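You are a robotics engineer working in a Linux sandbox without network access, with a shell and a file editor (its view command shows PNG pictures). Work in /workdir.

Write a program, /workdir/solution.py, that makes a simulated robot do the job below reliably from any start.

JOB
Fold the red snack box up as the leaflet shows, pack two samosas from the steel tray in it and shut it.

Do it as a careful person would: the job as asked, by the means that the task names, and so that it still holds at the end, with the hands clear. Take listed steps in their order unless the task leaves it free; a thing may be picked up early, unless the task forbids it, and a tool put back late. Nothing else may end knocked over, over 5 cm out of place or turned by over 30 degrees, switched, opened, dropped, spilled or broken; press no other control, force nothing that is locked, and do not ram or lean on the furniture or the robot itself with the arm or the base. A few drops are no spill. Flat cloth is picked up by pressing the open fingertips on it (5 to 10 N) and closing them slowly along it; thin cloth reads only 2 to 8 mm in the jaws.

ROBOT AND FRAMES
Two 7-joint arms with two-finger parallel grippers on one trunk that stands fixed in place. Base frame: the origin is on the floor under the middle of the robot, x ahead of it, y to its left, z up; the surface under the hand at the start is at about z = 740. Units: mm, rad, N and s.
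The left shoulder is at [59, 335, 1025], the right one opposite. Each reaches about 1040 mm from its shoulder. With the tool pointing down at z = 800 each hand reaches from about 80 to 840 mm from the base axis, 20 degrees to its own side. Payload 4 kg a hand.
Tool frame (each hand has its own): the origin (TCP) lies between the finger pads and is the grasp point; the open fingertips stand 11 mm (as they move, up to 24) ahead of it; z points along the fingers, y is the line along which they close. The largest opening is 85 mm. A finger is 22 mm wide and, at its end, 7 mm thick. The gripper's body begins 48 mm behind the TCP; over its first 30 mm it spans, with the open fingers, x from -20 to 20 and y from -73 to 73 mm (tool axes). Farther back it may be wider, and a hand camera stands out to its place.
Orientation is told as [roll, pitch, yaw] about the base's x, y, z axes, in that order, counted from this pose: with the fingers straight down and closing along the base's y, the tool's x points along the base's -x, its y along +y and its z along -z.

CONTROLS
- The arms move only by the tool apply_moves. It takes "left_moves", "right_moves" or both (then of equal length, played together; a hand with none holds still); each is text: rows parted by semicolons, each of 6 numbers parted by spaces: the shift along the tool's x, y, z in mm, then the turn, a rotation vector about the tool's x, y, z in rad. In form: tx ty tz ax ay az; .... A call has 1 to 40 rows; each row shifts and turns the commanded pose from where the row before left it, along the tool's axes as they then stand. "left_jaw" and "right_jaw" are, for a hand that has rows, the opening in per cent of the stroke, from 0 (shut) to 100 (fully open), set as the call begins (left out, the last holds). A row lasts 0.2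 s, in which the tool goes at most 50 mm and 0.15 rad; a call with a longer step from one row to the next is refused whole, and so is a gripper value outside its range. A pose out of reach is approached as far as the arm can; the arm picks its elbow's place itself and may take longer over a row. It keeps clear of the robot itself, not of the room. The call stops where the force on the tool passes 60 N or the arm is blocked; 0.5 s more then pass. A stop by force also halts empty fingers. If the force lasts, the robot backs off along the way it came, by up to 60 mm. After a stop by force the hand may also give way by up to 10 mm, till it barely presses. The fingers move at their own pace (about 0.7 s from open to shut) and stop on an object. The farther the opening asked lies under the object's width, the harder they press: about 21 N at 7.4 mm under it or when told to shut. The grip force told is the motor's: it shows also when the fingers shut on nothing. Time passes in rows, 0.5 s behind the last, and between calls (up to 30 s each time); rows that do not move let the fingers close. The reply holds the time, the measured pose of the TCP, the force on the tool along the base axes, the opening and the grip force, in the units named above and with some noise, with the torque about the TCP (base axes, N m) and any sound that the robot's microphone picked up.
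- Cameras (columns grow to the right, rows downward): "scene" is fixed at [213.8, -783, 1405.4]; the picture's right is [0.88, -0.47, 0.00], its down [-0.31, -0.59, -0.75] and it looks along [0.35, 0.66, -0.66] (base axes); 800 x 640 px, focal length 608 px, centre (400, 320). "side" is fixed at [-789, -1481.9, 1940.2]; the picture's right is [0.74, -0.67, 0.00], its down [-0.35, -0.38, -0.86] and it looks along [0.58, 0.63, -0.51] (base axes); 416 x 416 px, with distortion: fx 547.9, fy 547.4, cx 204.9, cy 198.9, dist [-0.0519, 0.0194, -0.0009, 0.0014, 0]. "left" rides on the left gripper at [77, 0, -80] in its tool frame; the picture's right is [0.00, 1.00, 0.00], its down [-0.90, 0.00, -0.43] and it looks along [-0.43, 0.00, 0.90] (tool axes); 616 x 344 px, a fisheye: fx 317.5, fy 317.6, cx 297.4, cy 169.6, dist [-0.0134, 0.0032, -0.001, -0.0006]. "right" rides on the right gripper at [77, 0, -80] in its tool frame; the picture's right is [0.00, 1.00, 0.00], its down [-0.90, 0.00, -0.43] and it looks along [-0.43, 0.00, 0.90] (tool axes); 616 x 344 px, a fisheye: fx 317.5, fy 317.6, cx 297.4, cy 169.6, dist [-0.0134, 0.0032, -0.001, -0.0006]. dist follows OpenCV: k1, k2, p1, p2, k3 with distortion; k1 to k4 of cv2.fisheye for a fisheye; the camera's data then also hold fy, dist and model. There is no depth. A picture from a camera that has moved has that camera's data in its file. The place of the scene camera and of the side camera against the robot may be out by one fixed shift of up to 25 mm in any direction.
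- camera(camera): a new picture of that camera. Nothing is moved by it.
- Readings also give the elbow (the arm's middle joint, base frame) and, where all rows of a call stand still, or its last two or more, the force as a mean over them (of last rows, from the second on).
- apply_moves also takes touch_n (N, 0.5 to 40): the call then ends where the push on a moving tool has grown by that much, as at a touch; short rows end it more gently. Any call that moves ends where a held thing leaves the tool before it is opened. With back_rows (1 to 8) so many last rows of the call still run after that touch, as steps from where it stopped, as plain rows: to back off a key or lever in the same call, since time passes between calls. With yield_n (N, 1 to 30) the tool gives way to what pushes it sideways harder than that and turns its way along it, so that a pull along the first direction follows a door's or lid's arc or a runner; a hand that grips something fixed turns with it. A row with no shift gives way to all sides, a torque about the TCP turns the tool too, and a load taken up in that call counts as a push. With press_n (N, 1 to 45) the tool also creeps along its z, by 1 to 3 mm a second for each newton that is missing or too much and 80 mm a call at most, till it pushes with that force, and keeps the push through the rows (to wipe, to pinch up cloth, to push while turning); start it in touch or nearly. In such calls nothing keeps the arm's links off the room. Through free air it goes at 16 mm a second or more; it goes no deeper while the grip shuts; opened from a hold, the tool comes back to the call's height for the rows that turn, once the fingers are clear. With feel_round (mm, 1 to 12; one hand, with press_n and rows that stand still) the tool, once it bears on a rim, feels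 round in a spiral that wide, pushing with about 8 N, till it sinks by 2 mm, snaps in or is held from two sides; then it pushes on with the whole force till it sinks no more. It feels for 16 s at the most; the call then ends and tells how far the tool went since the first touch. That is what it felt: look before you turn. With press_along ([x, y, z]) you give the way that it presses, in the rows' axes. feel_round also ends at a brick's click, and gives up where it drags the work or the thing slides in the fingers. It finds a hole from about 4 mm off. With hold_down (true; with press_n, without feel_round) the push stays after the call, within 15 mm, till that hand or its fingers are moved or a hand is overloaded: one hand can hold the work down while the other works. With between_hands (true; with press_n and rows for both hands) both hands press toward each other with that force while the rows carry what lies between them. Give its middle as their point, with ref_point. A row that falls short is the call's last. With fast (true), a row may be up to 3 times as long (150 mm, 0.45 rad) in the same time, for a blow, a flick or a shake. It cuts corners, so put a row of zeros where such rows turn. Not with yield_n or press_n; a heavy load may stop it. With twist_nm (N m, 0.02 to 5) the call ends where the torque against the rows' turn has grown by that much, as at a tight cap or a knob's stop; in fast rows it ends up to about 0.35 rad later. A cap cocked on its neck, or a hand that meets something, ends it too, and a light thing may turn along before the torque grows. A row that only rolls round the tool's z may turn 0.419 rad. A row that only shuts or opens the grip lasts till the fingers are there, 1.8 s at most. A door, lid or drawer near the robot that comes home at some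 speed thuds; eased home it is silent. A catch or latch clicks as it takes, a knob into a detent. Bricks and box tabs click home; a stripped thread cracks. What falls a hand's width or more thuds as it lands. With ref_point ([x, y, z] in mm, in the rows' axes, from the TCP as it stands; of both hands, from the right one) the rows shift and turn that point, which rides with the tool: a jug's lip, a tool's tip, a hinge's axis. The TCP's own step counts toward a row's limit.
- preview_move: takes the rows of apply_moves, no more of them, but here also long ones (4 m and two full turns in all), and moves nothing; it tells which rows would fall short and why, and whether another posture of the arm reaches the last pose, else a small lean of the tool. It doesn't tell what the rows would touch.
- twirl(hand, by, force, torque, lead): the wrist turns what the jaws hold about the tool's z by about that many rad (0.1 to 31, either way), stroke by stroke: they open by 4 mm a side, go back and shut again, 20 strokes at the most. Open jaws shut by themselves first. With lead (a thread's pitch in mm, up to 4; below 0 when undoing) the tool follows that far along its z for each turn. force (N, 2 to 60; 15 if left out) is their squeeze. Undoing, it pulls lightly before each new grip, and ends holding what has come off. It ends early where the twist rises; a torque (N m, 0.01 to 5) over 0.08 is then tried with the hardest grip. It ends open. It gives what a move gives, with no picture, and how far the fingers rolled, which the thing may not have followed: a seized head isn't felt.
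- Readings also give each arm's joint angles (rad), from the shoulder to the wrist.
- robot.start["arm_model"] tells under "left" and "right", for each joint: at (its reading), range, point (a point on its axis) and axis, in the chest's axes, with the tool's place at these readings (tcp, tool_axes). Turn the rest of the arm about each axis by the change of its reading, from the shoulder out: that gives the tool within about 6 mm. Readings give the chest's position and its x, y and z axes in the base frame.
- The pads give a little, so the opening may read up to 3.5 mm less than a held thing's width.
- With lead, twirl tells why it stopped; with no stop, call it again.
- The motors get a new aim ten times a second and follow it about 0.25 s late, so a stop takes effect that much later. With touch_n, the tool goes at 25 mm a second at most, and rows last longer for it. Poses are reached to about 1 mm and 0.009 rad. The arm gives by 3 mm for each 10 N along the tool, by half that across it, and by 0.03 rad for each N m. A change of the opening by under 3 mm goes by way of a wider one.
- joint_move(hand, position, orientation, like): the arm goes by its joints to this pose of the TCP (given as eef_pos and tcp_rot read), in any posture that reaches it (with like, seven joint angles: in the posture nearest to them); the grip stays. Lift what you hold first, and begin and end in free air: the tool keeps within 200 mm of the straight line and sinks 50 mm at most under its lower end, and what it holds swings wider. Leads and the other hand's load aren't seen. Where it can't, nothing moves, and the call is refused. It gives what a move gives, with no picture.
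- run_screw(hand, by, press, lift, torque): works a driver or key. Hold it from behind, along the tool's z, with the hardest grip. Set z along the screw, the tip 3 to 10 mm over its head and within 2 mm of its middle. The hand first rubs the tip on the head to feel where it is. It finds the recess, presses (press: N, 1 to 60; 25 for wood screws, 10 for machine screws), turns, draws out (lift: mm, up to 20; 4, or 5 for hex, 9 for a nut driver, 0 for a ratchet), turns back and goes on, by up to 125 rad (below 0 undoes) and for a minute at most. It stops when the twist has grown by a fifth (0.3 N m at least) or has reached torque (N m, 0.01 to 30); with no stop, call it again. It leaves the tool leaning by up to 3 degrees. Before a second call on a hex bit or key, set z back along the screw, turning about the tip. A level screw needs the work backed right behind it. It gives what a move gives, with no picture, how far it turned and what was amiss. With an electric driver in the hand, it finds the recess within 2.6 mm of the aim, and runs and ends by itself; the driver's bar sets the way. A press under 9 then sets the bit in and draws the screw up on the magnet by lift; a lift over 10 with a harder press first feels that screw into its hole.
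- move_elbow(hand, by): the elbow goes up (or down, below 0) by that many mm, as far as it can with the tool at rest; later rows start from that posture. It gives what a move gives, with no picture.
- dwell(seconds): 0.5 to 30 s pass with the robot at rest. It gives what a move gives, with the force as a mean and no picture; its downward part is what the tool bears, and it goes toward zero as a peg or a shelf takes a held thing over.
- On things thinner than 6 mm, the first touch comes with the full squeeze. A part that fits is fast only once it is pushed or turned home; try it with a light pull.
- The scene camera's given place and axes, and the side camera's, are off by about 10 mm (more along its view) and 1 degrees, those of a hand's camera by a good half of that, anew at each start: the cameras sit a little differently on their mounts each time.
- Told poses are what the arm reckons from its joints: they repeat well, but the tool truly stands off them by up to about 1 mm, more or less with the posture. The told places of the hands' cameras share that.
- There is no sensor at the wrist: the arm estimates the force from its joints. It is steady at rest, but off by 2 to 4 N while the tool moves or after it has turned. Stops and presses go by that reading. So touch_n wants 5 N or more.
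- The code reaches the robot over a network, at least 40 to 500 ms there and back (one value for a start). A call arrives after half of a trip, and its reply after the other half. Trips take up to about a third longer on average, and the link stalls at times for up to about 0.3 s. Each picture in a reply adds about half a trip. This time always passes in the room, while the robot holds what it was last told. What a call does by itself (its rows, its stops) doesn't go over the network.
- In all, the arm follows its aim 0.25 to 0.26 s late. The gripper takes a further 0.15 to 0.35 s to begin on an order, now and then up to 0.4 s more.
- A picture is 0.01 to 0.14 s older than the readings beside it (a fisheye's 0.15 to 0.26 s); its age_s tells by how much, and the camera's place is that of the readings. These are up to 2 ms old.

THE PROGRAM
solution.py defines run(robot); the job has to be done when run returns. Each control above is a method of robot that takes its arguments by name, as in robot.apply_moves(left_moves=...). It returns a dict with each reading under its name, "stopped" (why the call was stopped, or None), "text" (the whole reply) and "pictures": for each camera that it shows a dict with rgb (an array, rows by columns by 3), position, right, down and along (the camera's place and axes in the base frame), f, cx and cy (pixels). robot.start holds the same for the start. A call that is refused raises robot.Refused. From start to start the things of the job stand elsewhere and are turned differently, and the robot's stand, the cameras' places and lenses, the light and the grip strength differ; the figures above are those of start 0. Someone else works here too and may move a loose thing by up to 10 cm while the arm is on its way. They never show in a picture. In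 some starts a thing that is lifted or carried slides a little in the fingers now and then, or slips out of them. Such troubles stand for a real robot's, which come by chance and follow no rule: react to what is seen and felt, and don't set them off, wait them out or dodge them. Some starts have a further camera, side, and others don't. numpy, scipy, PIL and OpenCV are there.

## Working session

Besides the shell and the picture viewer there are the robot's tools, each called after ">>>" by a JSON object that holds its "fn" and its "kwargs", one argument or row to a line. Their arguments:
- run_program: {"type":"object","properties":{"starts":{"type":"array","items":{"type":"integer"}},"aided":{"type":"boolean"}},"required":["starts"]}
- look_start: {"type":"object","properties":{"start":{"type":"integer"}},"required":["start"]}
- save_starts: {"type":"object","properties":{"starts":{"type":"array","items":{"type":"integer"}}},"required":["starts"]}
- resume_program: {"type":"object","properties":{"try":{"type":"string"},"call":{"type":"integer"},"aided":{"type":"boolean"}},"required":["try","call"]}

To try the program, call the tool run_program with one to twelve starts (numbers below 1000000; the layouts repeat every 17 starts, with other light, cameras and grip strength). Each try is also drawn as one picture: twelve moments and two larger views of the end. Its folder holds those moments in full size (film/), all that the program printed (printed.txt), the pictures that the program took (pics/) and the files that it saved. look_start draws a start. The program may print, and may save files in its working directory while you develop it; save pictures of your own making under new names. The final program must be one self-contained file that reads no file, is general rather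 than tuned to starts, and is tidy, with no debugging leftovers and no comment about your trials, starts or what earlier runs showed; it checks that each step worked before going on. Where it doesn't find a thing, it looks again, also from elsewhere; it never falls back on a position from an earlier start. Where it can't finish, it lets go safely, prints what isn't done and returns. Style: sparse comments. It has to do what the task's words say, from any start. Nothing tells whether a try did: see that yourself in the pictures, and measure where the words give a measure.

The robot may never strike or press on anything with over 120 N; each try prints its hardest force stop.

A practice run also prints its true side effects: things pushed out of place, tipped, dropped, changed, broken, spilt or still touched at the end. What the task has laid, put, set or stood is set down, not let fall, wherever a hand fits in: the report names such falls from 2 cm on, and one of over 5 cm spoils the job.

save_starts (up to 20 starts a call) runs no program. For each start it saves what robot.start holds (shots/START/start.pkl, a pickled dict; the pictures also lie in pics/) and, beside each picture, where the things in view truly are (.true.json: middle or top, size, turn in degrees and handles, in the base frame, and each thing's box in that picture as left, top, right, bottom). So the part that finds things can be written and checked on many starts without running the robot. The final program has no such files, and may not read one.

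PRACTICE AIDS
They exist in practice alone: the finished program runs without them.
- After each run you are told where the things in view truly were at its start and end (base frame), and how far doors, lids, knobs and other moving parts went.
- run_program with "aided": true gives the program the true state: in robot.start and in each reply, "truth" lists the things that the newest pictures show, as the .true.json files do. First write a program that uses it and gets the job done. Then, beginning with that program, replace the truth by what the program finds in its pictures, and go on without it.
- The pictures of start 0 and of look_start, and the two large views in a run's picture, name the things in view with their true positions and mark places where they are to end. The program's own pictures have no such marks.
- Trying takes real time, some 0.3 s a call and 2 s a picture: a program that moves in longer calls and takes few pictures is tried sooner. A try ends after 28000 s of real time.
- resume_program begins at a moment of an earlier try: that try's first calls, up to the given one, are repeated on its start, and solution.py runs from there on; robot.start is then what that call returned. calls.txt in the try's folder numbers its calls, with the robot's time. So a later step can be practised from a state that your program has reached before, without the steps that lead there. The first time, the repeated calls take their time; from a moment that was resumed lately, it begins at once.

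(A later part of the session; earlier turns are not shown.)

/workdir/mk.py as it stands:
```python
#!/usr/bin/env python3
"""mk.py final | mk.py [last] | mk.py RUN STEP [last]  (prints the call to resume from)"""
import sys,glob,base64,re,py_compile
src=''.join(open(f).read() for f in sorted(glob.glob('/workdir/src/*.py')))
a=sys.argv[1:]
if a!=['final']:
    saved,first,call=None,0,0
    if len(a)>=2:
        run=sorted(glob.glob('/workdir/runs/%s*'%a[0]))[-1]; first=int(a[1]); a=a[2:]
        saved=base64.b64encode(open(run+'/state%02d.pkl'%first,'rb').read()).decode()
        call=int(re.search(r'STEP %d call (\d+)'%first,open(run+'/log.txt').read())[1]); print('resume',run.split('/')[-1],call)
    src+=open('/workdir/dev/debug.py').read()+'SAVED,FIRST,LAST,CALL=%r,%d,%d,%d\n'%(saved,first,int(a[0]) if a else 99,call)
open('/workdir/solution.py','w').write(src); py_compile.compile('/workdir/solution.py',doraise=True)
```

```bash
cd /workdir && cat src/f_job.py
```

```text
# ---------------------------------------------------------------- the whole job

PARK = {LEFT: (380, 380, 1050), RIGHT: (380, -480, 1050)}
SURVEY = {RIGHT: (((0, -130), 250, 100), ((50, -80), 250, 180), ((0, -40), 250, 260), ((0, -100), 130, 180)),
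          LEFT: (((0, 0), 250, 100), ((50, 40), 250, 180), ((0, 60), 250, 250), ((0, 100), 130, 180))}
FLAT = np.r_[40, 40, 10, np.full(len(STATE) - 3, 0.05)]
LONG_FIT = (20, 20, 12, 8, 5, 4, 4, 4)


def parked(hand):
    return np.array(PARK[hand], float), rz(180) @ DOWN


def find_blank(views):
    middle = Box(np.r_[450, -150, np.zeros(len(STATE) - 2)])
    return search_box(views, middle, np.array((252, 300)), range(-66, 67, 6))


def survey(rig):
    """Finds the flat blank and calibrates the cameras on it. Returns the hands' views."""
    views = [View(camera, rig.robot.start['pictures'][camera], rig.reading) for camera in rig.mounts]
    for hand in HANDS:
        rig.straighten(hand, parked(hand))
    for _ in range(3):
        rig.wait(0.5)
        scenes = [rig.view('scene')]
        rig.box = find_blank(views + scenes)[0]
        views = []
        for hand, spots in SURVEY.items():
            for point, height, yaw in spots:
                rig.travel(hand, rig.viewpoint(hand, point, height, yaw - rig.box['turn']), jaw=OPEN)
                rig.wait(0.5)
                views.append(rig.view(hand))
            scenes.append(rig.view('scene'))
            rig.travel(hand, parked(hand))
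        fit = max((Fit(views, box, FLAT, rig.mounts, True, LONG_FIT) for box in find_blank(views)), key=Fit.score)
        if min(Fit([view], fit.box, FLAT / 100, fit.mounts, spans=(4,)).support()[0] for view in views) > 0.6:
            break
        views = views[-3:]
    else:
        raise Failed('the flat box was not found')
    seen = search_box(scenes, fit.box, np.array((90, 90)), [fit.box['turn']])[0]
    mounts = dict(fit.mounts, scene=np.r_[(fit.box.origin - seen.origin) @ scenes[0].told, 0, 0, 0])
    scene = Fit(scenes, fit.box, FLAT / 1000, mounts, True, LONG_FIT)
    rig.box, rig.mounts = fit.box, scene.mounts
    if scene.support()[0] < 0.6:
        del rig.mounts['scene']
    return [view.mount(rig.mounts[view.camera]) for view in views]


def handy_place(box, views):
    """Where on the free table the blank lies best for both arms, with a free way there."""
    cell = 4
    area = table_grid(box.origin[:2], (480, 640), cell)
    free = np.uint8(box.cast(box.origin + (0, 0, 1e5), area.reshape(-1, 3))[1].reshape(area.shape[:2]) >= 0)
    free = cv2.dilate(free, np.ones((5, 5), np.uint8))
    for view in views:
        wood = np.uint8((view.sample(bare_wood(view), area - (0, 0, CARD)) > 0.5) & ~view.hidden(area))
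        free |= cv2.morphologyEx(wood, cv2.MORPH_OPEN, np.ones((3, 3), np.uint8))
    free = cv2.morphologyEx(free, cv2.MORPH_CLOSE, np.ones((2, 2), np.uint8))
    space = cell * cv2.distanceTransform(np.pad(free, 1), cv2.DIST_L2, 5)[1:-1, 1:-1]
    rim = np.vstack([panel.marks[::4, :2] for panel in PANELS.values()])

    def clearance(places):
        c, s = unit(places[:, 2:])
        x = places[:, :1] + c * rim[:, 0] - s * rim[:, 1] - area[0, 0, 0]
        y = places[:, 1:2] + s * rim[:, 0] + c * rim[:, 1] - area[0, 0, 1]
        return space[np.clip(y / cell + 0.5, 0, space.shape[0] - 1).astype(int),
                     np.clip(x / cell + 0.5, 0, space.shape[1] - 1).astype(int)].min(1)

    here = box.values[:3]
    steps = np.stack(np.meshgrid(np.arange(-180, 181, 6), np.arange(-120, 121, 12), np.arange(-42, 43, 3)), -1)
    places = here + steps.reshape(-1, 3)
    x, y, turn = places.T
    cost = (((x - 435 + 1.8 * turn) / 22) ** 2 + ((turn + 6) / 9) ** 2 + (np.maximum(np.abs(y + 100) - 60, 0) / 50) ** 2
            + (np.maximum(40 - clearance(places), 0) / 9) ** 2)
    moved = np.abs(places - here) @ (1, 1, 4)
    cost += (moved > 0) * 1.2 + moved / 400
    least = min(12, clearance(here[None])[0] - cell)
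    return next(p for p in places[np.argsort(cost)] if clearance(np.linspace(here, p, 12)).min() >= least)


def slide_blank(rig, place):
    """Both hands press lightly on the blank and take it to the place."""
    spots = {LEFT: (0, 115), RIGHT: (0, -220)}
    boxes = [Box(np.r_[p, rig.box.values[3:]]) for p in np.linspace(rig.box.values[:3], place, 30)]

    def at(hand, box, h, slant):
        R = box.axes @ attitude(180 - boxes[0]['turn'], slant) @ DOWN
        return box.world((*spots[hand], h)) - R @ CLOSED, R

    slants = {hand: rig.easiest(hand, (0, 10, -10, -20), lambda k: [at(hand, boxes[i], 0, k) for i in (0, -1)])
              for hand in HANDS}
    for hand in HANDS:
        rig.travel(hand, at(hand, boxes[0], 150, slants[hand]), jaw=0)
    if rig.look() > 12:
        return
    for hand in HANDS:
        rig.move(hand, at(hand, boxes[0], 16, slants[hand]))
        rig.shift(hand, (0, 0, -20), step=3, touch_n=5)
    heights = {hand: rig.tip(hand)[2] for hand in HANDS}
    rig.play({hand: [at(hand, box, min(heights[hand], 6) - 5, slants[hand]) for box in boxes[:1] + boxes] for hand in HANDS})
    rig.play({hand: [rig.shifted(hand, (0, 0, up)) for up in (5, 20, 50, 90, 130)] for hand in HANDS})
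    rig.box = boxes[-1]
    for hand in HANDS:
        rig.home(hand)
    rig.look()


def make_room(rig, views):
    place = handy_place(rig.box, views)
    for _ in range(2):
        if np.abs(rig.box.values[:3] - place) @ (1, 1, 4) > 16:
            slide_blank(rig, place)
    for hand in HANDS:
        rig.home(hand)


def samosas_seen(rig, centre, half=400, cell=2.5):
    rig.wait(0.5)
    return find_samosas(rig.view(LEFT), centre, half, cell)


def corners(rig, samosa):
    middle, angle = samosa
    return rig.box.local([np.r_[middle + (2 * SAMOSA - 2) * unit(angle + k), TABLE] for k in (0, 120, 240)])[:, :2]


def packed(rig, samosa):
    """It lies in the box, clear of where the wings and the flap come down."""
    u, v = corners(rig, samosa).T
    return np.abs(u).max() < 82 and v.min() > -86 and v.max() < 72


def look_in_box(rig):
    rig.travel(LEFT, rig.viewpoint(LEFT, (-30, 30), 170), jaw=OPEN)
    return [s for s in samosas_seen(rig, rig.box.origin[:2], 130, 1.5) if np.abs(corners(rig, s).mean(0)).max() < 95]


def find_loose_samosa(rig):
    for point in ((0, 300), (-120, 420), (120, 420), (-150, 100), (150, 100)):
        rig.travel(LEFT, rig.viewpoint(LEFT, point, 230), jaw=OPEN)
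        for samosa in samosas_seen(rig, rig.box.world((*point, 0))[:2]):
            if not packed(rig, samosa):
                return samosa
    raise Failed('no further samosa was found')


def samosa_grip(rig, samosa, others, height):
    """A pose with one pad at a tip and the other at the side opposite, the fingers clear of other things."""
    def cost(angle):
        fingers = np.array([samosa[0] + r * unit(angle) for r in (52, -35)])
        clear = [np.linalg.norm(fingers - middle, axis=1).min() - 45 for middle, _ in others]
        u, v = np.abs(rig.box.local(np.c_[fingers, (0, 0)])[:, :2]).T
        clear += list(np.abs(np.maximum(u - SIDE_U, v - EAR_V)) - 25)
        return abs(angle % 180 - 90) / 30 - min(min(clear), 18)

    angle = min(samosa[1] + np.array((0, 120, 240)), key=cost)
    return np.r_[samosa[0] + (SAMOSA / 2 - 1) * unit(angle), TABLE + height], rz(angle % 180 + 90) @ DOWN


def carry_samosa(rig, samosa, place):
    others = []
    for _ in range(4):
        rig.travel(LEFT, samosa_grip(rig, samosa, others, 120), jaw=76)
        before, seen = samosa[0], samosas_seen(rig, samosa[0], 180, 1)
        if not seen:
            return
        samosa, *others = sorted(seen, key=lambda s: np.linalg.norm(s[0] - before))
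        if np.linalg.norm(samosa[0] - before) < 6:
            break
    else:
        return
    rig.travel(LEFT, samosa_grip(rig, samosa, others, 70))
    if rig.move(LEFT, samosa_grip(rig, samosa, others, 26), step=5, touch_n=8):
        rig.shift(LEFT, (0, 0, 90))
        return
    rig.jaw(LEFT, 50, 6)
    slant = rig.easiest(LEFT, (0, -10, -20), lambda k: [rig.at((*place, 26), attitude(180, k), (0, 0, 0))])

    def over(height):
        return rig.at((*place, height), attitude(180, slant), (0, 0, 0))

    try:
        rig.shift(LEFT, (0, 0, 70), step=15, carrying=True)
        if rig.opening(LEFT) > 51:
            rig.move(LEFT, over(96), step=25, carrying=True)
            rig.move(LEFT, over(50), step=12, carrying=True)
            rig.move(LEFT, over(24.5), step=3, touch_n=5, carrying=True)
    except Slipped:
        pass
    rig.jaw(LEFT, 68)
    rig.shift(LEFT, (0, 0, 80), step=20)


def pack_samosas(rig, extra):
    for _ in range(6):
        inside = look_in_box(rig)
        good = [corners(rig, s).mean(0) for s in inside if packed(rig, s)]
        rig.packed = len(good)
        if rig.packed >= 2:
            break
        samosa = next((s for s in inside if not packed(rig, s)), None) or find_loose_samosa(rig)
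        places = [(38, -6), (-38, -6)]
        carry_samosa(rig, samosa, max(places, key=lambda p: min([np.linalg.norm(g - p) for g in good], default=0)))
    rig.home(LEFT)
    rig.look()


def bent(name, angle):
    return lambda rig: rig.box[name] > angle


def front_rolled(rig):
    return rig.box['front'] > 30 and rig.box['top'] + rig.box['inner'] > 45


def front_locked(rig):
    return rig.box['front'] > 83 and rig.box['top'] + rig.box['inner'] > 160


def lid_shut(rig):
    return rig.box['back'] > 80 and rig.box['back'] + rig.box['lid'] > 175


PLAN = [('raise a side', fold_side, (s,), bent(('side', s), 72)) for s in (-1, 1)]
PLAN += [('turn an ear in', fold_ear, (s, e), bent(('ear', s, e), 70 if e > 0 else 82)) for e in (-1, 1) for s in (1, -1)]
PLAN += [('roll the front wall', fold_front, (), front_rolled),
         ('lock the front wall', lock_front, (), front_locked),
         ('raise the back wall', fold_back, (), bent('back', 33))]
PLAN += [('bend a wing', roll_wing, (s,), bent(('wing', s), 52)) for s in (1, -1)]
PLAN += [('crease a wing', pinch_wing, (s,), bent(('wing', s), 86)) for s in (-1, 1)]
PLAN += [('bend the flap', roll_flap, (), bent('flap', 40)),
         ('pack two samosas', pack_samosas, (), lambda rig: rig.packed >= 2),
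         ('shut the lid', shut_lid, (), lid_shut)]


def retreat(rig):
    """Lets go of everything and takes both hands clear."""
    for hand in sorted(HANDS, key=lambda h: h == rig.holder):
        if hand != rig.holder:
            rig.sync(hand)
            rig.jaw(hand, min(OPEN, rig.opening(hand) + 20))
            rig.move(hand, (rig.aim[hand][0] - 50 * rig.aim[hand][1][:, 2], rig.aim[hand][1]), step=10)
        rig.home(hand)


def perform(rig, what, step, args, done):
    for extra in (0, 3, 6):
        try:
            if not done(rig):
                step(rig, *args, extra)
        except Blocked:
            retreat(rig)
            rig.look()
        if done(rig):
            return
    raise Failed('could not ' + what)


def run(robot):
    rig = Rig(robot)
    try:
        make_room(rig, survey(rig))
        for entry in PLAN:
            perform(rig, *entry)
        print('The box is folded, holds two samosas and is shut.')
    except (Failed, Blocked, robot.Refused) as trouble:
        print('The job is not done:', trouble)
```

```bash
cd /workdir && ./mk.py
```

```text
(no output)
```

>>> {"fn": "run_program", "kwargs": {
  "starts": [14],
  "aided": true
}}

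```text
start 14: the program ran to its end; ended at 833 s after 449 calls; force stops 0; side effects: none; picture: runs/056_start14/film.png
truly, at the start (base frame, mm): red snack box middle [411.0, -46.0, 741.0], turned -178.0 degrees; samosa middle [455.0, 287.0, 753.0], turned -8.0 degrees; red snack box inside top [411.0, -48.0, 743.0], turned -178.0 degrees; samosa middle [484.0, 365.0, 753.0], turned 152.0 degrees; steel tray middle [471.0, 327.0, 745.0], turned -20.0 degrees; red snack box left back ear middle [536.0, -157.0, 741.0], turned to 0.0 degrees (shut 90.0, open 0.0); red baby t-shirt middle [723.0, 417.0, 760.0], its own corners (two of the hem, then the upper outer ends) [[679.0, 438.0, 741.0], [711.0, 435.0, 742.0], [661.0, 448.0, 743.0], [754.0, 363.0, 741.0]], the middle of its top edge [730.0, 486.0, 742.0], 28% lying open; red snack box left side middle [533.0, -42.0, 741.0], turned to 0.0 degrees (shut 90.0, open 0.0); leaflet middle [742.0, -67.0, 873.0], turned -87.0 degrees; red snack box back wall middle [415.0, -162.0, 741.0], turned to -0.0 degrees (shut 90.0, open 0.0); red snack box left lid wing middle [530.0, -273.0, 741.0], turned to 0.0 degrees (shut 90.0, open 0.0); red snack box lid middle [419.0, -273.0, 741.0], turned to 0.0 degrees (shut 90.0, open 0.0); red snack box left front ear middle [528.0, 76.0, 741.0], turned to -0.0 degrees (shut 90.0, open 0.0); red snack box right back ear middle [294.0, -165.0, 741.0], turned to 0.0 degrees (shut 90.0, open 0.0); red snack box front wall middle [408.0, 70.0, 741.0], turned to -0.0 degrees (shut 90.0, open 0.0); red snack box inner wall middle [406.0, 126.0, 741.0], turned to 0.0 degrees (shut 90.0, open 0.0)
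truly, at the end (base frame, mm): red snack box middle [427.0, -43.0, 741.0], turned -178.0 degrees; red snack box inside top [427.0, -45.0, 743.0], turned -178.0 degrees; red snack box wall top middle [424.0, 45.0, 791.0], turned to 89.3 degrees (shut 90.0, open 0.0); red snack box left front ear middle [491.0, 47.0, 766.0], turned to 89.6 degrees (shut 90.0, open 0.0); red snack box lid flap middle [424.0, 37.0, 769.0], turned to 86.8 degrees (shut 90.0, open 0.0); red snack box front wall middle [424.0, 48.0, 766.0], turned to 89.4 degrees (shut 90.0, open 0.0); red snack box inner wall middle [424.0, 41.0, 767.0], turned to 89.9 degrees (shut 90.0, open 0.0); red snack box left back ear middle [498.0, -130.0, 766.0], turned to 89.5 degrees (shut 90.0, open 0.0); red snack box back wall middle [430.0, -136.0, 766.0], turned to 87.4 degrees (shut 90.0, open 0.0); red snack box lid middle [427.0, -51.0, 790.0], turned to 92.9 degrees (shut 90.0, open 0.0); red snack box left lid wing middle [517.0, -44.0, 771.0], turned to 94.5 degrees (shut 90.0, open 0.0); red snack box left side middle [523.0, -40.0, 766.0], turned to 90.4 degrees (shut 90.0, open 0.0); red snack box right back ear middle [361.0, -134.0, 766.0], turned to 89.4 degrees (shut 90.0, open 0.0); red snack box right lid wing middle [335.0, -50.0, 771.0], turned to 91.1 degrees (shut 90.0, open 0.0); red snack box right side middle [330.0, -47.0, 766.0], turned to 90.2 degrees (shut 90.0, open 0.0); steel tray middle [471.0, 327.0, 745.0], turned -20.0 degrees
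truly, parts that move: red snack box left back ear turns from 90 (shut) to 0 (open) degrees: 0 at the start, -6.5 to 153.7 on the way, 89.5 at the end; red snack box left side turns from 90 (shut) to 0 (open) degrees: 0 at the start, 0 to 137.7 on the way, 90.4 at the end; red snack box back wall turns from 90 (shut) to 0 (open) degrees: -0 at the start, -2.2 to 90.5 on the way, 87.4 at the end; red snack box left lid wing turns from 90 (shut) to 0 (open) degrees: 0 at the start, 0 to 162.8 on the way, 94.5 at the end; red snack box lid turns from 90 (shut) to 0 (open) degrees: 0 at the start, -1.1 to 92.9 on the way, 92.9 at the end; red snack box left front ear turns from 90 (shut) to 0 (open) degrees: -0 at the start, -6.5 to 137.4 on the way, 89.6 at the end; red snack box right back ear turns from 90 (shut) to 0 (open) degrees: 0 at the start, -12.9 to 151.8 on the way, 89.4 at the end; red snack box front wall turns from 90 (shut) to 0 (open) degrees: -0 at the start, -0.1 to 92.2 on the way, 89.4 at the end
retry lock_front (3,)
retry fold_back (3,)
The box is folded, holds two samosas and is shut.
```

View /workdir/runs/056_start14/film.png

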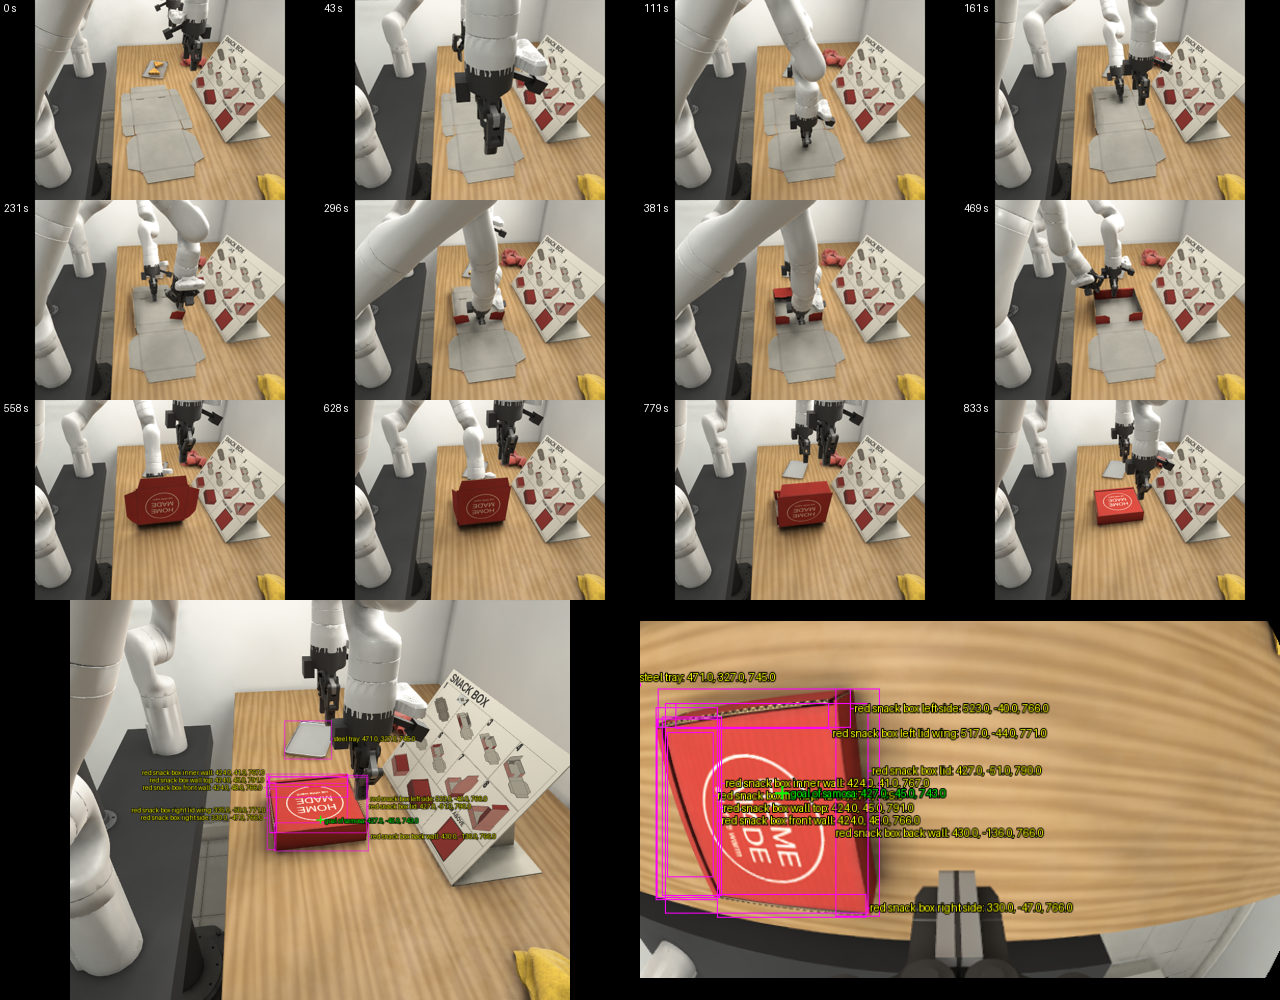

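```bash
cd /workdir && grep -v '^  #' runs/056_start14/log.txt | cut -c1-330; cat runs/056_start14/printed.txt | tail -5
```

```text
LOOK #32 survey [412.2 -46.2   1.9] err[ 1.2 -0.6  0.1] 
{'left': array([-2.8,  2.3, -0.9, -0.2,  0.2,  0.9]), 'right': array([-2.2, -7.3, 18.2,  0.1,  0. , -0.1]), 'scene': array([10.1, 12.2,  7.1, -0.6,  0.4, -0.5])}
PLACE [442.2 -46.2  -4.1]
LOOK #38  err[ 1.1 -0.4  0.1]  sup 0.98/483
LOOK #50  err[ 0.9 -0.3 -0. ]  sup 0.98/686
LOOK #56  err[ 0.9 -0.4 -0.1]  sup 0.98/484
LOOK #68  err[ 0.7 -0.5  0.1]  sup 0.98/677
STEP 0 call 70 fold_side (-1,) t=121 J [  2.  37. -49.  88.  30.  68. -56.] [  8.  23. -10.  99.   5.  59. -19.]
LOOK #79  err[ 0.1 -0.6  0.2]  sup 0.97/428
LOOK #93 * err[ 0.1 -0.5  0.1] Sn=82 sup 0.96/543
STEP 1 call 93 fold_side (1,) t=161 J [ -6.  55. -43. 113.  33.   9. -51.] [  7.  23. -12.  99.   5.  59. -20.]
LOOK #103  err[ 0.3 -0.4  0.1] Sn=82 sup 0.89/336
LOOK #117 * err[ 1.  -0.4 -0.1] Sf=81 Sn=82 sup 0.95/461
STEP 2 call 117 fold_ear (1, -1) t=204 J [ -1.  51. -38. 122.  29.   0. -51.] [  9.  23.  -9.  98.   4.  59. -17.]
LOOK #127  err[ 0.8 -0.3 -0. ] Sf=81 Sn=82 sup 0.82/344
LOOK #135 * err[ 0.8 -0.3 -0.1] Sf=75 Sn=82 Ebf=91 sup 0.94/503
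STEP 3 call 135 fold_ear (-1, -1) t=236 J [ -5.  53. -41. 117.  27.   6. -46.] [ 11.  23.  -6.  98.   2.  59. -17.]
LOOK #140  err[ 0.4 -0.  -0. ] Sf=75 Sn=81 Ebf=92(90) sup 0.92/407
LOOK #148 * err[ 0.7 -0.3  0. ] Sf=75 Sn=79 Ebf=92 Ebn=89 sup 0.95/550
STEP 4 call 148 fold_ear (1, 1) t=260 J [ -5.  53. -41. 117.  27.   6. -46.] [ 15.  23.  -1.  99.   0.  59. -15.]
LOOK #159  err[ 0.6 -0.6 -0. ] Sf=76 Sn=79 Ebf=93(90) Ebn=90 sup 0.82/333
LOOK #167 * err[ 1.2 -0.7  0. ] Sf=79 Sn=79 Eff=80 Ebf=92(90) Ebn=91 sup 0.89/419
STEP 5 call 167 fold_ear (-1, 1) t=295 J [  5.  36. -43.  88.  26.  67. -54.] [-13.  49. -32. 121. -36.  12.  28.]
LOOK #172  err[ 1.  -0.9  0.1] Sf=80 Sn=79 Eff=78 Ebf=93(90) Ebn=91(88) sup 0.91/384
LOOK #180 * err[ 1.2 -0.5 -0.2] Sf=80 Sn=81 Eff=80 Efn=81(78) Ebf=93(90) Ebn=92(88) sup 0.90/417
STEP 6 call 180 fold_front () t=318 J [  4.  36. -45.  88.  27.  68. -54.] [-13.  49. -32. 121. -36.  12.  28.]
LOOK #185  err[ 0.8 -0.3  0. ] Sf=79 Sn=81 Eff=80 Efn=77 Ebf=93(90) Ebn=92(88) sup 0.92/414
LOOK #199 * err[0.8 0.6 0. ] Sf=82 Sn=82 Eff=78 Efn=77(82) Ebf=91 Ebn=91(88) F=51 T=35(22) I=24(37) sup 0.86/380
STEP 7 call 199 lock_front () t=361 J [  3.  36. -46.  87.  28.  68. -55.] [-13.  49. -32. 121. -36.  12.  28.]
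LOOK #227 * err[ 0.2 -0.3  0. ] Sf=89 Sn=89 Eff=90 Efn=90 Ebf=91 Ebn=90 F=82(90) T=83 I=99 sup 0.93/750
RETRY 7
LOOK #261 * err[ 0.3 -0.5  0.1] Sf=90 Sn=90 Eff=90 Efn=90 Ebf=91 Ebn=90 F=89 T=87(93) I=97(86) sup 0.96/743
STEP 8 call 261 fold_back () t=487 J [ 35.  28.   6.  90.  -4.  62. -28.] [ -7.  26. -32.  98.  15.  61. -29.]
LOOK #285 * err[ 1.3 -0.5 -0.1] Sf=90 Sn=90 Eff=90 Efn=90 Ebf=92(89) Ebn=88 F=118(89) T=89 I=98(89) B=28 Lid=37 sup 0.84/343
RETRY 8
LOOK #295 * err[-0.2  0.8  0.1] Sf=89 Sn=91 Eff=90 Efn=90 Ebf=91 Ebn=88 F=120(89) T=89 I=98(89) B=47 Lid=40 sup 0.81/283
STEP 9 call 295 roll_wing (1,) t=558 J [ 19.  48. -23. 108. -26.  12.  -8.] [-11.  21. -38.  80.  12.  84. -26.]
LOOK #304  err[-0.4  0.7  0.3] Sf=89 Sn=92 Eff=90 Efn=90 Ebf=91 Ebn=88 F=120(89) T=89 I=98(89) B=46 Lid=40 sup 0.79/277
LOOK #317 * err[0.8 0.4 0. ] Sf=90 Sn=90 Eff=90 Efn=90 Ebf=91 Ebn=87 F=120(89) T=89 I=98(89) B=48 Lid=38 Wf=70 sup 0.85/273
STEP 10 call 317 roll_wing (-1,) t=597 J [ 33.  47. -12. 101. -22.  19. -20.] [-10.  21. -37.  80.  12.  84. -26.]
LOOK #321  err[ 0.9  0.5 -0.1] Sf=90 Sn=90 Eff=90 Efn=90 Ebf=91 Ebn=87 F=120(89) T=89 I=98(89) B=48 Lid=38 Wf=71 sup 0.85/271
LOOK #334 * err[0.6 0.4 0. ] Sf=90 Sn=91 Eff=90 Efn=90 Ebf=92 Ebn=87 F=120(89) T=89 I=98(89) B=48 Lid=35 Wf=69 Wn=71 sup 0.87/272
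STEP 11 call 334 pinch_wing (-1,) t=628 J [ 33.  47. -12. 101. -22.  19. -20.] [-20.  27. -57.  78.  22.  87. -34.]
LOOK #346 * err[ 0.4 -0.7 -0.4] Sf=90 Sn=91 Eff=90 Efn=90 Ebf=92(90) Ebn=88 F=120(89) T=88 I=96(89) B=48 Lid=36 Wf=68 Wn=93 sup 0.80/246
STEP 12 call 346 pinch_wing (1,) t=651 J [ 32.  47. -12. 100. -22.  19. -20.] [-20.  26. -56.  78.  21.  87. -33.]
LOOK #358 * err[ 0.7  0.6 -0.2] Sf=89 Sn=91 Eff=90 Efn=90 Ebf=92(90) Ebn=88 F=120(89) T=88 I=97(89) B=43 Lid=40 Wf=95 Wn=91 sup 0.85/286
STEP 13 call 358 roll_flap () t=672 J [ 32.  47. -12. 101. -22.  19. -20.] [-19.  27. -55.  77.  22.  87. -32.]
LOOK #367  err[ 0.9  1.1 -0.3] Sf=90 Sn=90 Eff=90 Efn=90 Ebf=92(90) Ebn=87 F=121(90) T=88 I=97(89) B=43 Lid=41 Wf=95 Wn=91 sup 0.77/317
LOOK #382 * err[ 0.1 -0.3  0. ] Sf=88 Sn=90 Eff=90 Efn=90 Ebf=93(90) Ebn=88 F=120(89) T=89 I=97(89) B=36 Lid=42 Wf=96 Wn=93 Tk=51 sup 0.73/489
STEP 14 call 382 pack_samosas () t=712 J [ 31.  29.   1.  89.  -0.  63. -32.] [-10.  21. -37.  79.  13.  84. -25.]
SAMOSAS #385 [] true [(array([453.8, 278.5, 753. ]), 82.0, 0), (array([488. , 372.6, 753. ]), 2.0, 0)]
SAMOSAS #388 [(array([486.2, 370.5]), np.int64(0)), (array([456.2, 280.5]), np.int64(80))] true [(array([453.8, 278.5, 753. ]), 82.0, 0), (array([488. , 372.6, 753. ]), 2.0, 0)]
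SAMOSAS #391 [(array([488.2, 371.5]), np.int64(0))] true [(array([453.8, 278.5, 753. ]), 82.0, 0), (array([488. , 372.6, 753. ]), 2.0, 0)]
SAMOSAS #403 [(array([464.4, -56.9]), np.int64(90))] true [(array([464.4, -57.6, 752. ]), 91.0, 0), (array([453.8, 278.5, 753. ]), 82.0, 0)]
SAMOSAS #406 [(array([453.7, 280.5]), np.int64(80)), (array([463.7, -59.5]), np.int64(90))] true [(array([464.4, -57.6, 752. ]), 91.0, 0), (array([453.8, 278.5, 753. ]), 82.0, 0)]
SAMOSAS #409 [(array([454.7, 279.5]), np.int64(80))] true [(array([464.4, -57.6, 752. ]), 91.0, 0), (array([453.8, 278.5, 753. ]), 82.0, 0)]
SAMOSAS #421 [(array([386.4, -61.4]), np.int64(90)), (array([464.4, -56.9]), np.int64(90))] true [(array([464.4, -57.6, 752. ]), 91.0, 0), (array([386.3, -63.6, 752. ]), 92.0, 0)]
LOOK #426  err[ 0.1 -0.2  0. ] Sf=89 Sn=90 Eff=90 Efn=90 Ebf=93(90) Ebn=88 F=120(89) T=89 I=98(89) B=36 Lid=42 Wf=96 Wn=93 Tk=51 sup 0.72/491
STEP 15 call 426 shut_lid () t=779 J [ 42.  29.  17.  89. -10.  63. -24.] [-10.  21. -37.  79.  13.  84. -25.]
LOOK #435 * err[ 0.3 -0.5 -0.1] Sf=87(90) Sn=92 Eff=90 Efn=90 Ebf=93(89) Ebn=88 F=120(89) T=89 I=98(89) B=86(84) Lid=63(66) Wf=96 Wn=93 Tk=54 sup 0.81/276
LOOK #449 * err[-0.4  1.6 -0. ] Sf=89 Sn=92 Eff=90 Efn=90 Ebf=93(90) Ebn=88 F=121(89) T=89 I=97(90) B=87 Lid=91 Wf=95 Wn=93 Tk=88 sup 0.72/320
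END 449 {'Ebf': 89.5, 'Sf': 90.4, 'B': 87.4, 'Wf': 94.5, 'Lid': 92.9, 'Eff': 89.6, 'Ebn': 89.4, 'F': 89.4, 'I': 89.9, 'Sn': 90.2, 'T': 89.3, 'Tk': 86.8, 'Wn': 91.1, 'Efn': 89.6}
retry lock_front (3,)
retry fold_back (3,)
The box is folded, holds two samosas and is shut.
```

```bash
cd /workdir/runs/056_start14 && ls | head -80 | tr '\n' ' '; ls pics | wc -l; ls pics | head -20 | tr '\n' ' '; head -30 calls.txt | cut -c1-150; ls -la --time-style=full-iso state*.pkl | awk '{print $7,$9}'; ls -la --time-style=full-iso . | sort -k7 | awk '{print $7,$9}' | (head -5; tail -8); nproc; free -g
```

```text
calls.txt film film.png log.txt look032.pkl look038.pkl look050.pkl look056.pkl look068.pkl look079.pkl look093.pkl look103.pkl look117.pkl look127.pkl look135.pkl look140.pkl look148.pkl look159.pkl look167.pkl look172.pkl look180.pkl look185.pkl look199.pkl look227.pkl look261.pkl look285.pkl look295.pkl look304.pkl look317.pkl look321.pkl look334.pkl look346.pkl look358.pkl look367.pkl look382.pkl look385.pkl look388.pkl look391.pkl look403.pkl look406.pkl look409.pkl look421.pkl look426.pkl look435.pkl look449.pkl pics printed.txt solution.py state00.pkl state01.pkl state02.pkl state03.pkl state04.pkl state05.pkl state06.pkl state07.pkl state08.pkl state09.pkl state10.pkl state11.pkl state12.pkl state13.pkl state14.pkl state15.pkl 242
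000_left.json 000_left.png 000_right.json 000_right.png 000_scene.json 000_scene.png 000_side.json 000_side.png 006_scene.json 006_scene.png 010_right.json 010_right.png 014_right.json 014_right.png 017_right.json 017_right.png 021_right.json 021_right.png 022_scene.json 022_scene.png 1 8.7 s joint_move
2 15.9 s joint_move
3 17.0 s dwell
4 17.1 s camera
5 22.7 s apply_moves
6 23.8 s dwell
7 23.9 s camera
8 27.1 s apply_moves
9 28.1 s dwell
10 28.2 s camera
11 31.4 s apply_moves
12 32.5 s dwell
13 32.6 s camera
14 35.8 s apply_moves
15 36.9 s dwell
16 36.9 s camera
17 37.0 s camera
18 40.3 s apply_moves
19 43.5 s apply_moves
20 44.6 s dwell
21 44.6 s camera
22 47.9 s apply_moves
23 49.0 s dwell
24 49.1 s camera
25 51.9 s apply_moves
26 53.0 s dwell
27 53.1 s camera
28 55.9 s apply_moves
29 57.0 s dwell
30 57.0 s camera
04:33:07.368184692 state00.pkl
04:33:52.063608471 state01.pkl
04:34:39.290445300 state02.pkl
04:35:19.800635135 state03.pkl
04:35:51.829312324 state04.pkl
04:36:34.640745985 state05.pkl
04:37:06.565143319 state06.pkl
04:38:08.763911517 state07.pkl
04:43:32.573807034 state08.pkl
04:45:37.295251721 state09.pkl
04:47:21.325873520 state10.pkl
04:48:51.471956327 state11.pkl
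04:49:50.618708152 state12.pkl
04:50:46.260209980 state13.pkl
04:52:18.825101238 state14.pkl
04:54:31.374005614 state15.pkl
 
00:00:00.000000000 calls.txt
00:00:00.000000000 film.png
04:30:12.737665488 ..
04:30:12.740249398 solution.py
2
               total        used        free      shared  buff/cache   available
Mem:               3           0           3           0           0           3
Swap:              0           0           0
```

```bash
cd /workdir/runs/056_start14 && sed -n '/^STEP 7 /,/^STEP 9 /p' log.txt | cut -c1-200
```

```text
STEP 7 call 199 lock_front () t=361 J [  3.  36. -46.  87.  28.  68. -55.] [-13.  49. -32. 121. -36.  12.  28.]
  #200 lock_front:767 l[  0. 150. 120.] F[-1. -0. -0.] o85  box[-0.8 -0.5 -0. ] 
  #201 lock_front:768 l[  0. 121.  58.] F[-1. -1. -1.] o85  box[-0.8 -0.5 -0. ] 
  #202 lock_front:769 l[ 0. 66. 61.] F[-1.  2. -3.] o85 Sf=78 Eff=87 F=81 Sn=80 Efn=88 box[-0.8 -0.5 -0. ] 
  #203 lock_front:775 l[ 1. 81. 50.] F[-2.  8.  0.] o58 Eff=84 F=70 I=63 T=23 Efn=85 box[-0.8 -0.9 -0.2] 
  #204 lock_front:775 l[ 1. 80. 46.] F[0. 9. 3.] o55 I=72 T=26 box[-0.8 -1.1 -0. ] 
  #205 lock_front:775 l[ 1. 77. 43.] F[0. 4. 7.] o52 Sf=79 Eff=89 F=75 I=88 T=13 Efn=86 box[-0.8 -1.1 -0. ] 
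  #206 lock_front:775 l[ 0. 77. 40.] F[-0.  3.  7.] o49 Sf=83 Eff=88 I=98 Sn=83 T=11 Efn=87 box[-0.8 -1.1 -0. ] 
  #207 lock_front:775 l[ 1. 77. 37.] F[-1.  1.  8.] o46 Sf=85 F=76 I=104 Sn=85 T=10 box[-0.8 -1.1 -0. ] 
  #208 lock_front:775 l[ 1. 77. 35.] F[ 0. -1. 12.] o45 Sf=87 F=78 I=109 Sn=87 box[-0.8 -1.1 -0. ] 
  #209 lock_front:775 l[ 1. 77. 32.] F[-1. -5. 12.] o42 Sf=89 F=79 I=116 Sn=89 T=7 box[-0.8 -1.1 -0. ] 
  #210 lock_front:775 l[ 1. 77. 31.] F[-3. -8. 15.] o42 Sf=90 F=80 I=119 Sn=90 T=6 box[-0.8 -0.9 -0.2] 
  #211 lock_front:775 l[ 1. 77. 30.] F[ -3. -13.  13.] o41  box[-0.8 -0.9 -0.2] 
  #212 lock_front:776 l[ 1. 76. 26.] F[ -1. -13.   9.] o40 F=84 I=127 T=4 box[-0.8 -0.7 -0.2] 
  #213 let_go:622 r[  3. -48.  78.] F[ 1. -1. -3.] o0 Sf=89 B=-1 Eff=90 F=91 I=123 Sn=89 T=56 Efn=90 box[-1.4  0.5 -0. ] 
  #214 lock_front:780 r[-75.  86.  70.] F[-1. -1.  2.] o0 I=121 T=58 box[-1.4  0.5 -0. ] 
  #215 lock_front:781 r[-74.  85.  54.] F[-5. -6. 34.] o0 B=-1 I=120 T=59 box[-1.2  0.5 -0.2] tilt1 
  #216 lock_front:784 l[-0. 88. 17.] F[-1. -1.  2.] o14 Sf=88 F=89 I=104 T=71 box[-1.   0.7 -0.2] tilt1 
  #217 lock_front:784 l[ 0. 90. 17.] F[-2.  2.  1.] o9 B=-1 I=110 box[-0.8  0.9 -0. ] 
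  #218 lock_front:784 l[ 1. 89. 17.] F[-0.  0.  1.] o13 I=97 T=82 box[-0.8  0.9 -0. ] tilt1 heard: click, click 
  #219 lock_front:787 r[-85.  63. 108.] F[-1.  1.  1.] o0 B=-0 box[-0.8  0.9 -0. ] 
  #220 home:598 r[  50. -169.  176.] F[-0.  1. -1.] o0  box[-0.8  0.9 -0. ] 
  #221 straighten:582 r[  50. -169.  176.] F[ 2. -0. -1.] o0  box[-0.8  0.9 -0. ] joint_move
  #222 lock_front:789 l[ 1. 89. 19.] F[-1. -1.  2.] o40  box[-0.8  0.9 -0. ] 
  #223 home:598 l[ 50. 130. 178.] F[-1. -1.  1.] o40  box[-0.8  0.9 -0. ] 
  #224 look:631 l[ 50. 130. 177.] F[-1. -1.  1.] o40  box[-0.8  0.9 -0. ] 
LOOK #227 * err[ 0.2 -0.3  0. ] Sf=89 Sn=89 Eff=90 Efn=90 Ebf=91 Ebn=90 F=82(90) T=83 I=99 sup 0.93/750
RETRY 7
  #228 hold:609 r[ -0. -51.  89.] F[-1. -1. -0.] o0  box[-0.2  0.3 -0. ] 
  #229 hold:610 r[  0. -49.  16.] F[ 0. -0.  0.] o0  box[-0.2  0.3 -0. ] 
  #230 hold:611 r[ -0. -50.   5.] F[-1. -0.  1.] o0  box[-0.2  0.3 -0. ] 
  #231 hold:617 r[ -0. -50.   3.] F[ 1.  2. 36.] o0  box[-0.2  0.3 -0. ] 
  #232 lock_front:767 l[ -1. 150. 120.] F[-1. -1.  1.] o85  box[-0.2  0.3 -0. ] 
  #233 lock_front:768 l[  1. 119.  58.] F[-1. -1.  0.] o85  box[-0.2  0.3 -0. ] 
  #234 lock_front:769 l[ 1. 63. 61.] F[ 0. -1. -0.] o85  box[-0.2  0.3 -0. ] 
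  #235 lock_front:775 l[ 0. 74. 51.] F[ 1. -0.  0.] o54  box[-0.2  0.3 -0. ] 
  #236 lock_front:775 l[-0. 73. 46.] F[-1. -1. -2.] o51  box[-0.2  0.3 -0. ] 
  #237 lock_front:775 l[-0. 73. 41.] F[-0.  0. -1.] o46  box[-0.2  0.3 -0. ] 
  #238 lock_front:775 l[ 0. 74. 36.] F[-2.  2.  1.] o42  box[-0.2  0.3 -0. ] 
  #239 lock_front:775 l[ 0. 75. 31.] F[0. 2. 1.] o37  box[-0.2  0.3 -0. ] 
  #240 lock_front:775 l[ 0. 77. 28.] F[-1.  2.  1.] o32  box[-0.2  0.3 -0. ] 
  #241 lock_front:775 l[ 1. 80. 24.] F[1. 2. 1.] o26  box[-0.2  0.1 -0. ] 
  #242 lock_front:775 l[ 0. 83. 21.] F[-0.  1.  2.] o21  box[-0.2  0.1 -0. ] 
  #243 lock_front:775 l[ 0. 86. 19.] F[-2.  2. -0.] o15  box[-0.2  0.1 -0. ] 
  #244 lock_front:776 l[ 0. 89. 18.] F[-1.  4.  2.] o9 I=100 box[-0.2  0.1 -0. ] 
  #245 let_go:622 r[  1. -49.  77.] F[-0.  2. -4.] o0  box[ 0.4 -2.9 -0.2] 
  #246 lock_front:780 r[-75.  85.  71.] F[-1. -0. -1.] o0  box[ 0.4 -2.3 -0.3] 
  #247 lock_front:781 r[-74.  86.  53.] F[-9. -6. 37.] o0 B=-1 box[ 0.4 -2.3 -0.3] tilt1 
  #248 lock_front:784 l[ 0. 87. 17.] F[-1.  1.  1.] o13 B=-2 Lid=-1 I=89 T=91 box[ 0.6 -1.9 -0.2] tilt2 
  #249 lock_front:784 l[-0. 87. 17.] F[-0.  1.  1.] o9 B=-1 box[ 0.6 -1.7 -0.3] tilt1 
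  #250 lock_front:784 l[ 0. 87. 17.] F[-1. -0.  1.] o13 I=88 T=93 box[ 0.8 -1.5 -0.5] tilt1 
  #251 lock_front:784 l[ 0. 87. 16.] F[1. 2. 1.] o9 B=-1 box[ 1.2 -1.5 -0.5] 
  #252 lock_front:784 l[ 0. 87. 17.] F[-1. -0.  1.] o13 I=86 T=94 box[ 1.2 -1.5 -0.5] tilt1 
  #253 lock_front:787 r[-84.  64. 105.] F[-1.  3. -1.] o0 B=0 T=93 box[ 1.2 -1.5 -0.5] 
  #254 home:598 r[  51. -170.  175.] F[-2.  1. -3.] o0 Lid=-0 box[ 1.2 -1.5 -0.5] 
  #255 straighten:582 r[  51. -169.  176.] F[ 0. -1. -2.] o0  box[ 1.2 -1.5 -0.5] joint_move
  #256 lock_front:789 l[ 1. 87. 18.] F[ 0. -1.  1.] o40  box[ 1.2 -1.5 -0.5] 
  #257 home:598 l[ 50. 129. 177.] F[-2. -0.  0.] o40  box[ 1.2 -1.5 -0.5] 
  #258 look:631 l[ 50. 129. 177.] F[-2. -1.  0.] o40  box[ 1.2 -1.5 -0.5] 
LOOK #261 * err[ 0.3 -0.5  0.1] Sf=90 Sn=90 Eff=90 Efn=90 Ebf=91 Ebn=90 F=89 T=87(93) I=97(86) sup 0.96/743
STEP 8 call 261 fold_back () t=487 J [ 35.  28.   6.  90.  -4.  62. -28.] [ -7.  26. -32.  98.  15.  61. -29.]
  #262 fold_back:815 l[-0. 89. 92.] F[-1. -0.  2.] o40  box[-0.3  0.5 -0.1] 
  #263 fold_back:816 r[   1. -384.   84.] F[-1.  2.  2.] o0  box[-0.1  0.4 -0. ] 
  #264 fold_back:817 l[-0. 89. 23.] F[-2. -0.  1.] o40  box[-0.3  0.5 -0.1] 
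  #265 fold_back:818 l[-0. 89. 22.] F[-3.  0.  1.] o9 I=88 box[-0.1 -0.3  0. ] 
  #266 fold_back:819 l[ 1. 92. 22.] F[-1. -1.  2.] o9 B=-2 Lid=-1 box[ 0.3  1.1 -0.3] tilt8 
  #267 fold_back:820 r[  -0. -343.   12.] F[-2. -2. -0.] o0  box[ 0.1  0.9 -0.2] tilt8 
  #268 fold_back:821 l[ 0. 88. 22.] F[-1. -1.  0.] o9 Lid=5 box[ 0.1 -0.3  0. ] 
  #269 fold_back:822 l[ 0. 88. 24.] F[-1. -1.  0.] o34 Lid=4 T=91 box[0.2 0.7 0. ] tilt1 
  #270 fold_back:823 l[ 1. 89. 93.] F[-0. -1.  0.] o34  box[0.2 1.2 0.3] tilt1 
  #271 hold:609 l[  0. -15.  90.] F[-1. -1. -0.] o0 B=4 box[0.3 1.7 0.2] tilt1 
  #272 hold:610 l[  0. -15.  15.] F[ 0. -1. -0.] o0  box[0.3 2.7 0.2] tilt1 
  #273 hold:611 l[  1. -15.   4.] F[-1.  1.  2.] o0 B=5 Lid=4 box[0.7 3.1 0.3] 
  #274 hold:617 l[  1. -15.   3.] F[-1.  3. 35.] o0  box[0.7 2.7 0.2] 
  #275 fold_back:825 r[  -1. -183.  191.] F[-0. -4.  0.] o0 B=38 Lid=37 Tk=2 box[0.7 2.7 0.2] 
  #276 fold_back:826 r[  -2. -152.   13.] F[-2. -0. -0.] o0 B=22 Lid=50 box[0.9 2.7 0. ] 
  #277 fold_back:830 r[  -1. -105.   50.] F[ -5. -19.  34.] o0 B=71 Lid=63 box[0.9 3.3 0.2] 
  #278 fold_back:832 r[  -0. -104.   50.] F[ -3. -13.  28.] o0 B=72 Lid=61 box[1.3 4.  0.3] 
  #279 fold_back:833 r[  -1. -270.   43.] F[ 2.  2. -0.] o0 B=28 Lid=37 Tk=-1 box[1.3 4.  0.3] 
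  #280 fold_back:834 r[  49. -280.  320.] F[-1. -3. -3.] o0  box[1.3 4.  0.3] 
  #281 home:598 r[  49. -171.  316.] F[ 1. -3. -2.] o0  box[1.3 4.  0.3] 
  #282 look:631 r[  49. -171.  316.] F[ 1. -2. -2.] o0  box[1.3 3.8 0.3] 
LOOK #285 * err[ 1.3 -0.5 -0.1] Sf=90 Sn=90 Eff=90 Efn=90 Ebf=92(89) Ebn=88 F=118(89) T=89 I=98(89) B=28 Lid=37 sup 0.84/343
RETRY 8
  #286 fold_back:829 r[  -1. -177.    9.] F[ 1.  0. -1.] o0  box[-0.9  0.5  0.1] 
  #287 fold_back:830 r[   1. -100.   43.] F[-0. -5.  9.] o0 Ebf=90 B=90 Lid=39 Ebn=90 box[-0.9  0.3  0.2] 
  #288 fold_back:832 r[   1. -100.   43.] F[ 0. -6.  8.] o0  box[-0.9  0.5  0.1] 
  #289 fold_back:833 r[   0. -270.   43.] F[-1.  2. -1.] o0 B=46 Lid=41 Ebn=88 box[-0.9  0.3  0.2] 
  #290 fold_back:834 r[  50. -281.  319.] F[ 0.  1. -1.] o0  box[-0.9  0.3  0.2] 
  #291 home:598 r[  50. -171.  315.] F[-1. -2. -1.] o0  box[-0.9  0.3  0.2] 
  #292 look:631 r[  50. -171.  315.] F[-0. -2. -1.] o0  box[-0.9  0.3  0.2] 
LOOK #295 * err[-0.2  0.8  0.1] Sf=89 Sn=91 Eff=90 Efn=90 Ebf=91 Ebn=88 F=120(89) T=89 I=98(89) B=47 Lid=40 sup 0.81/283
STEP 9 call 295 roll_wing (1,) t=558 J [ 19.  48. -23. 108. -26.  12.  -8.] [-11.  21. -38.  80.  12.  84. -26.]
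```

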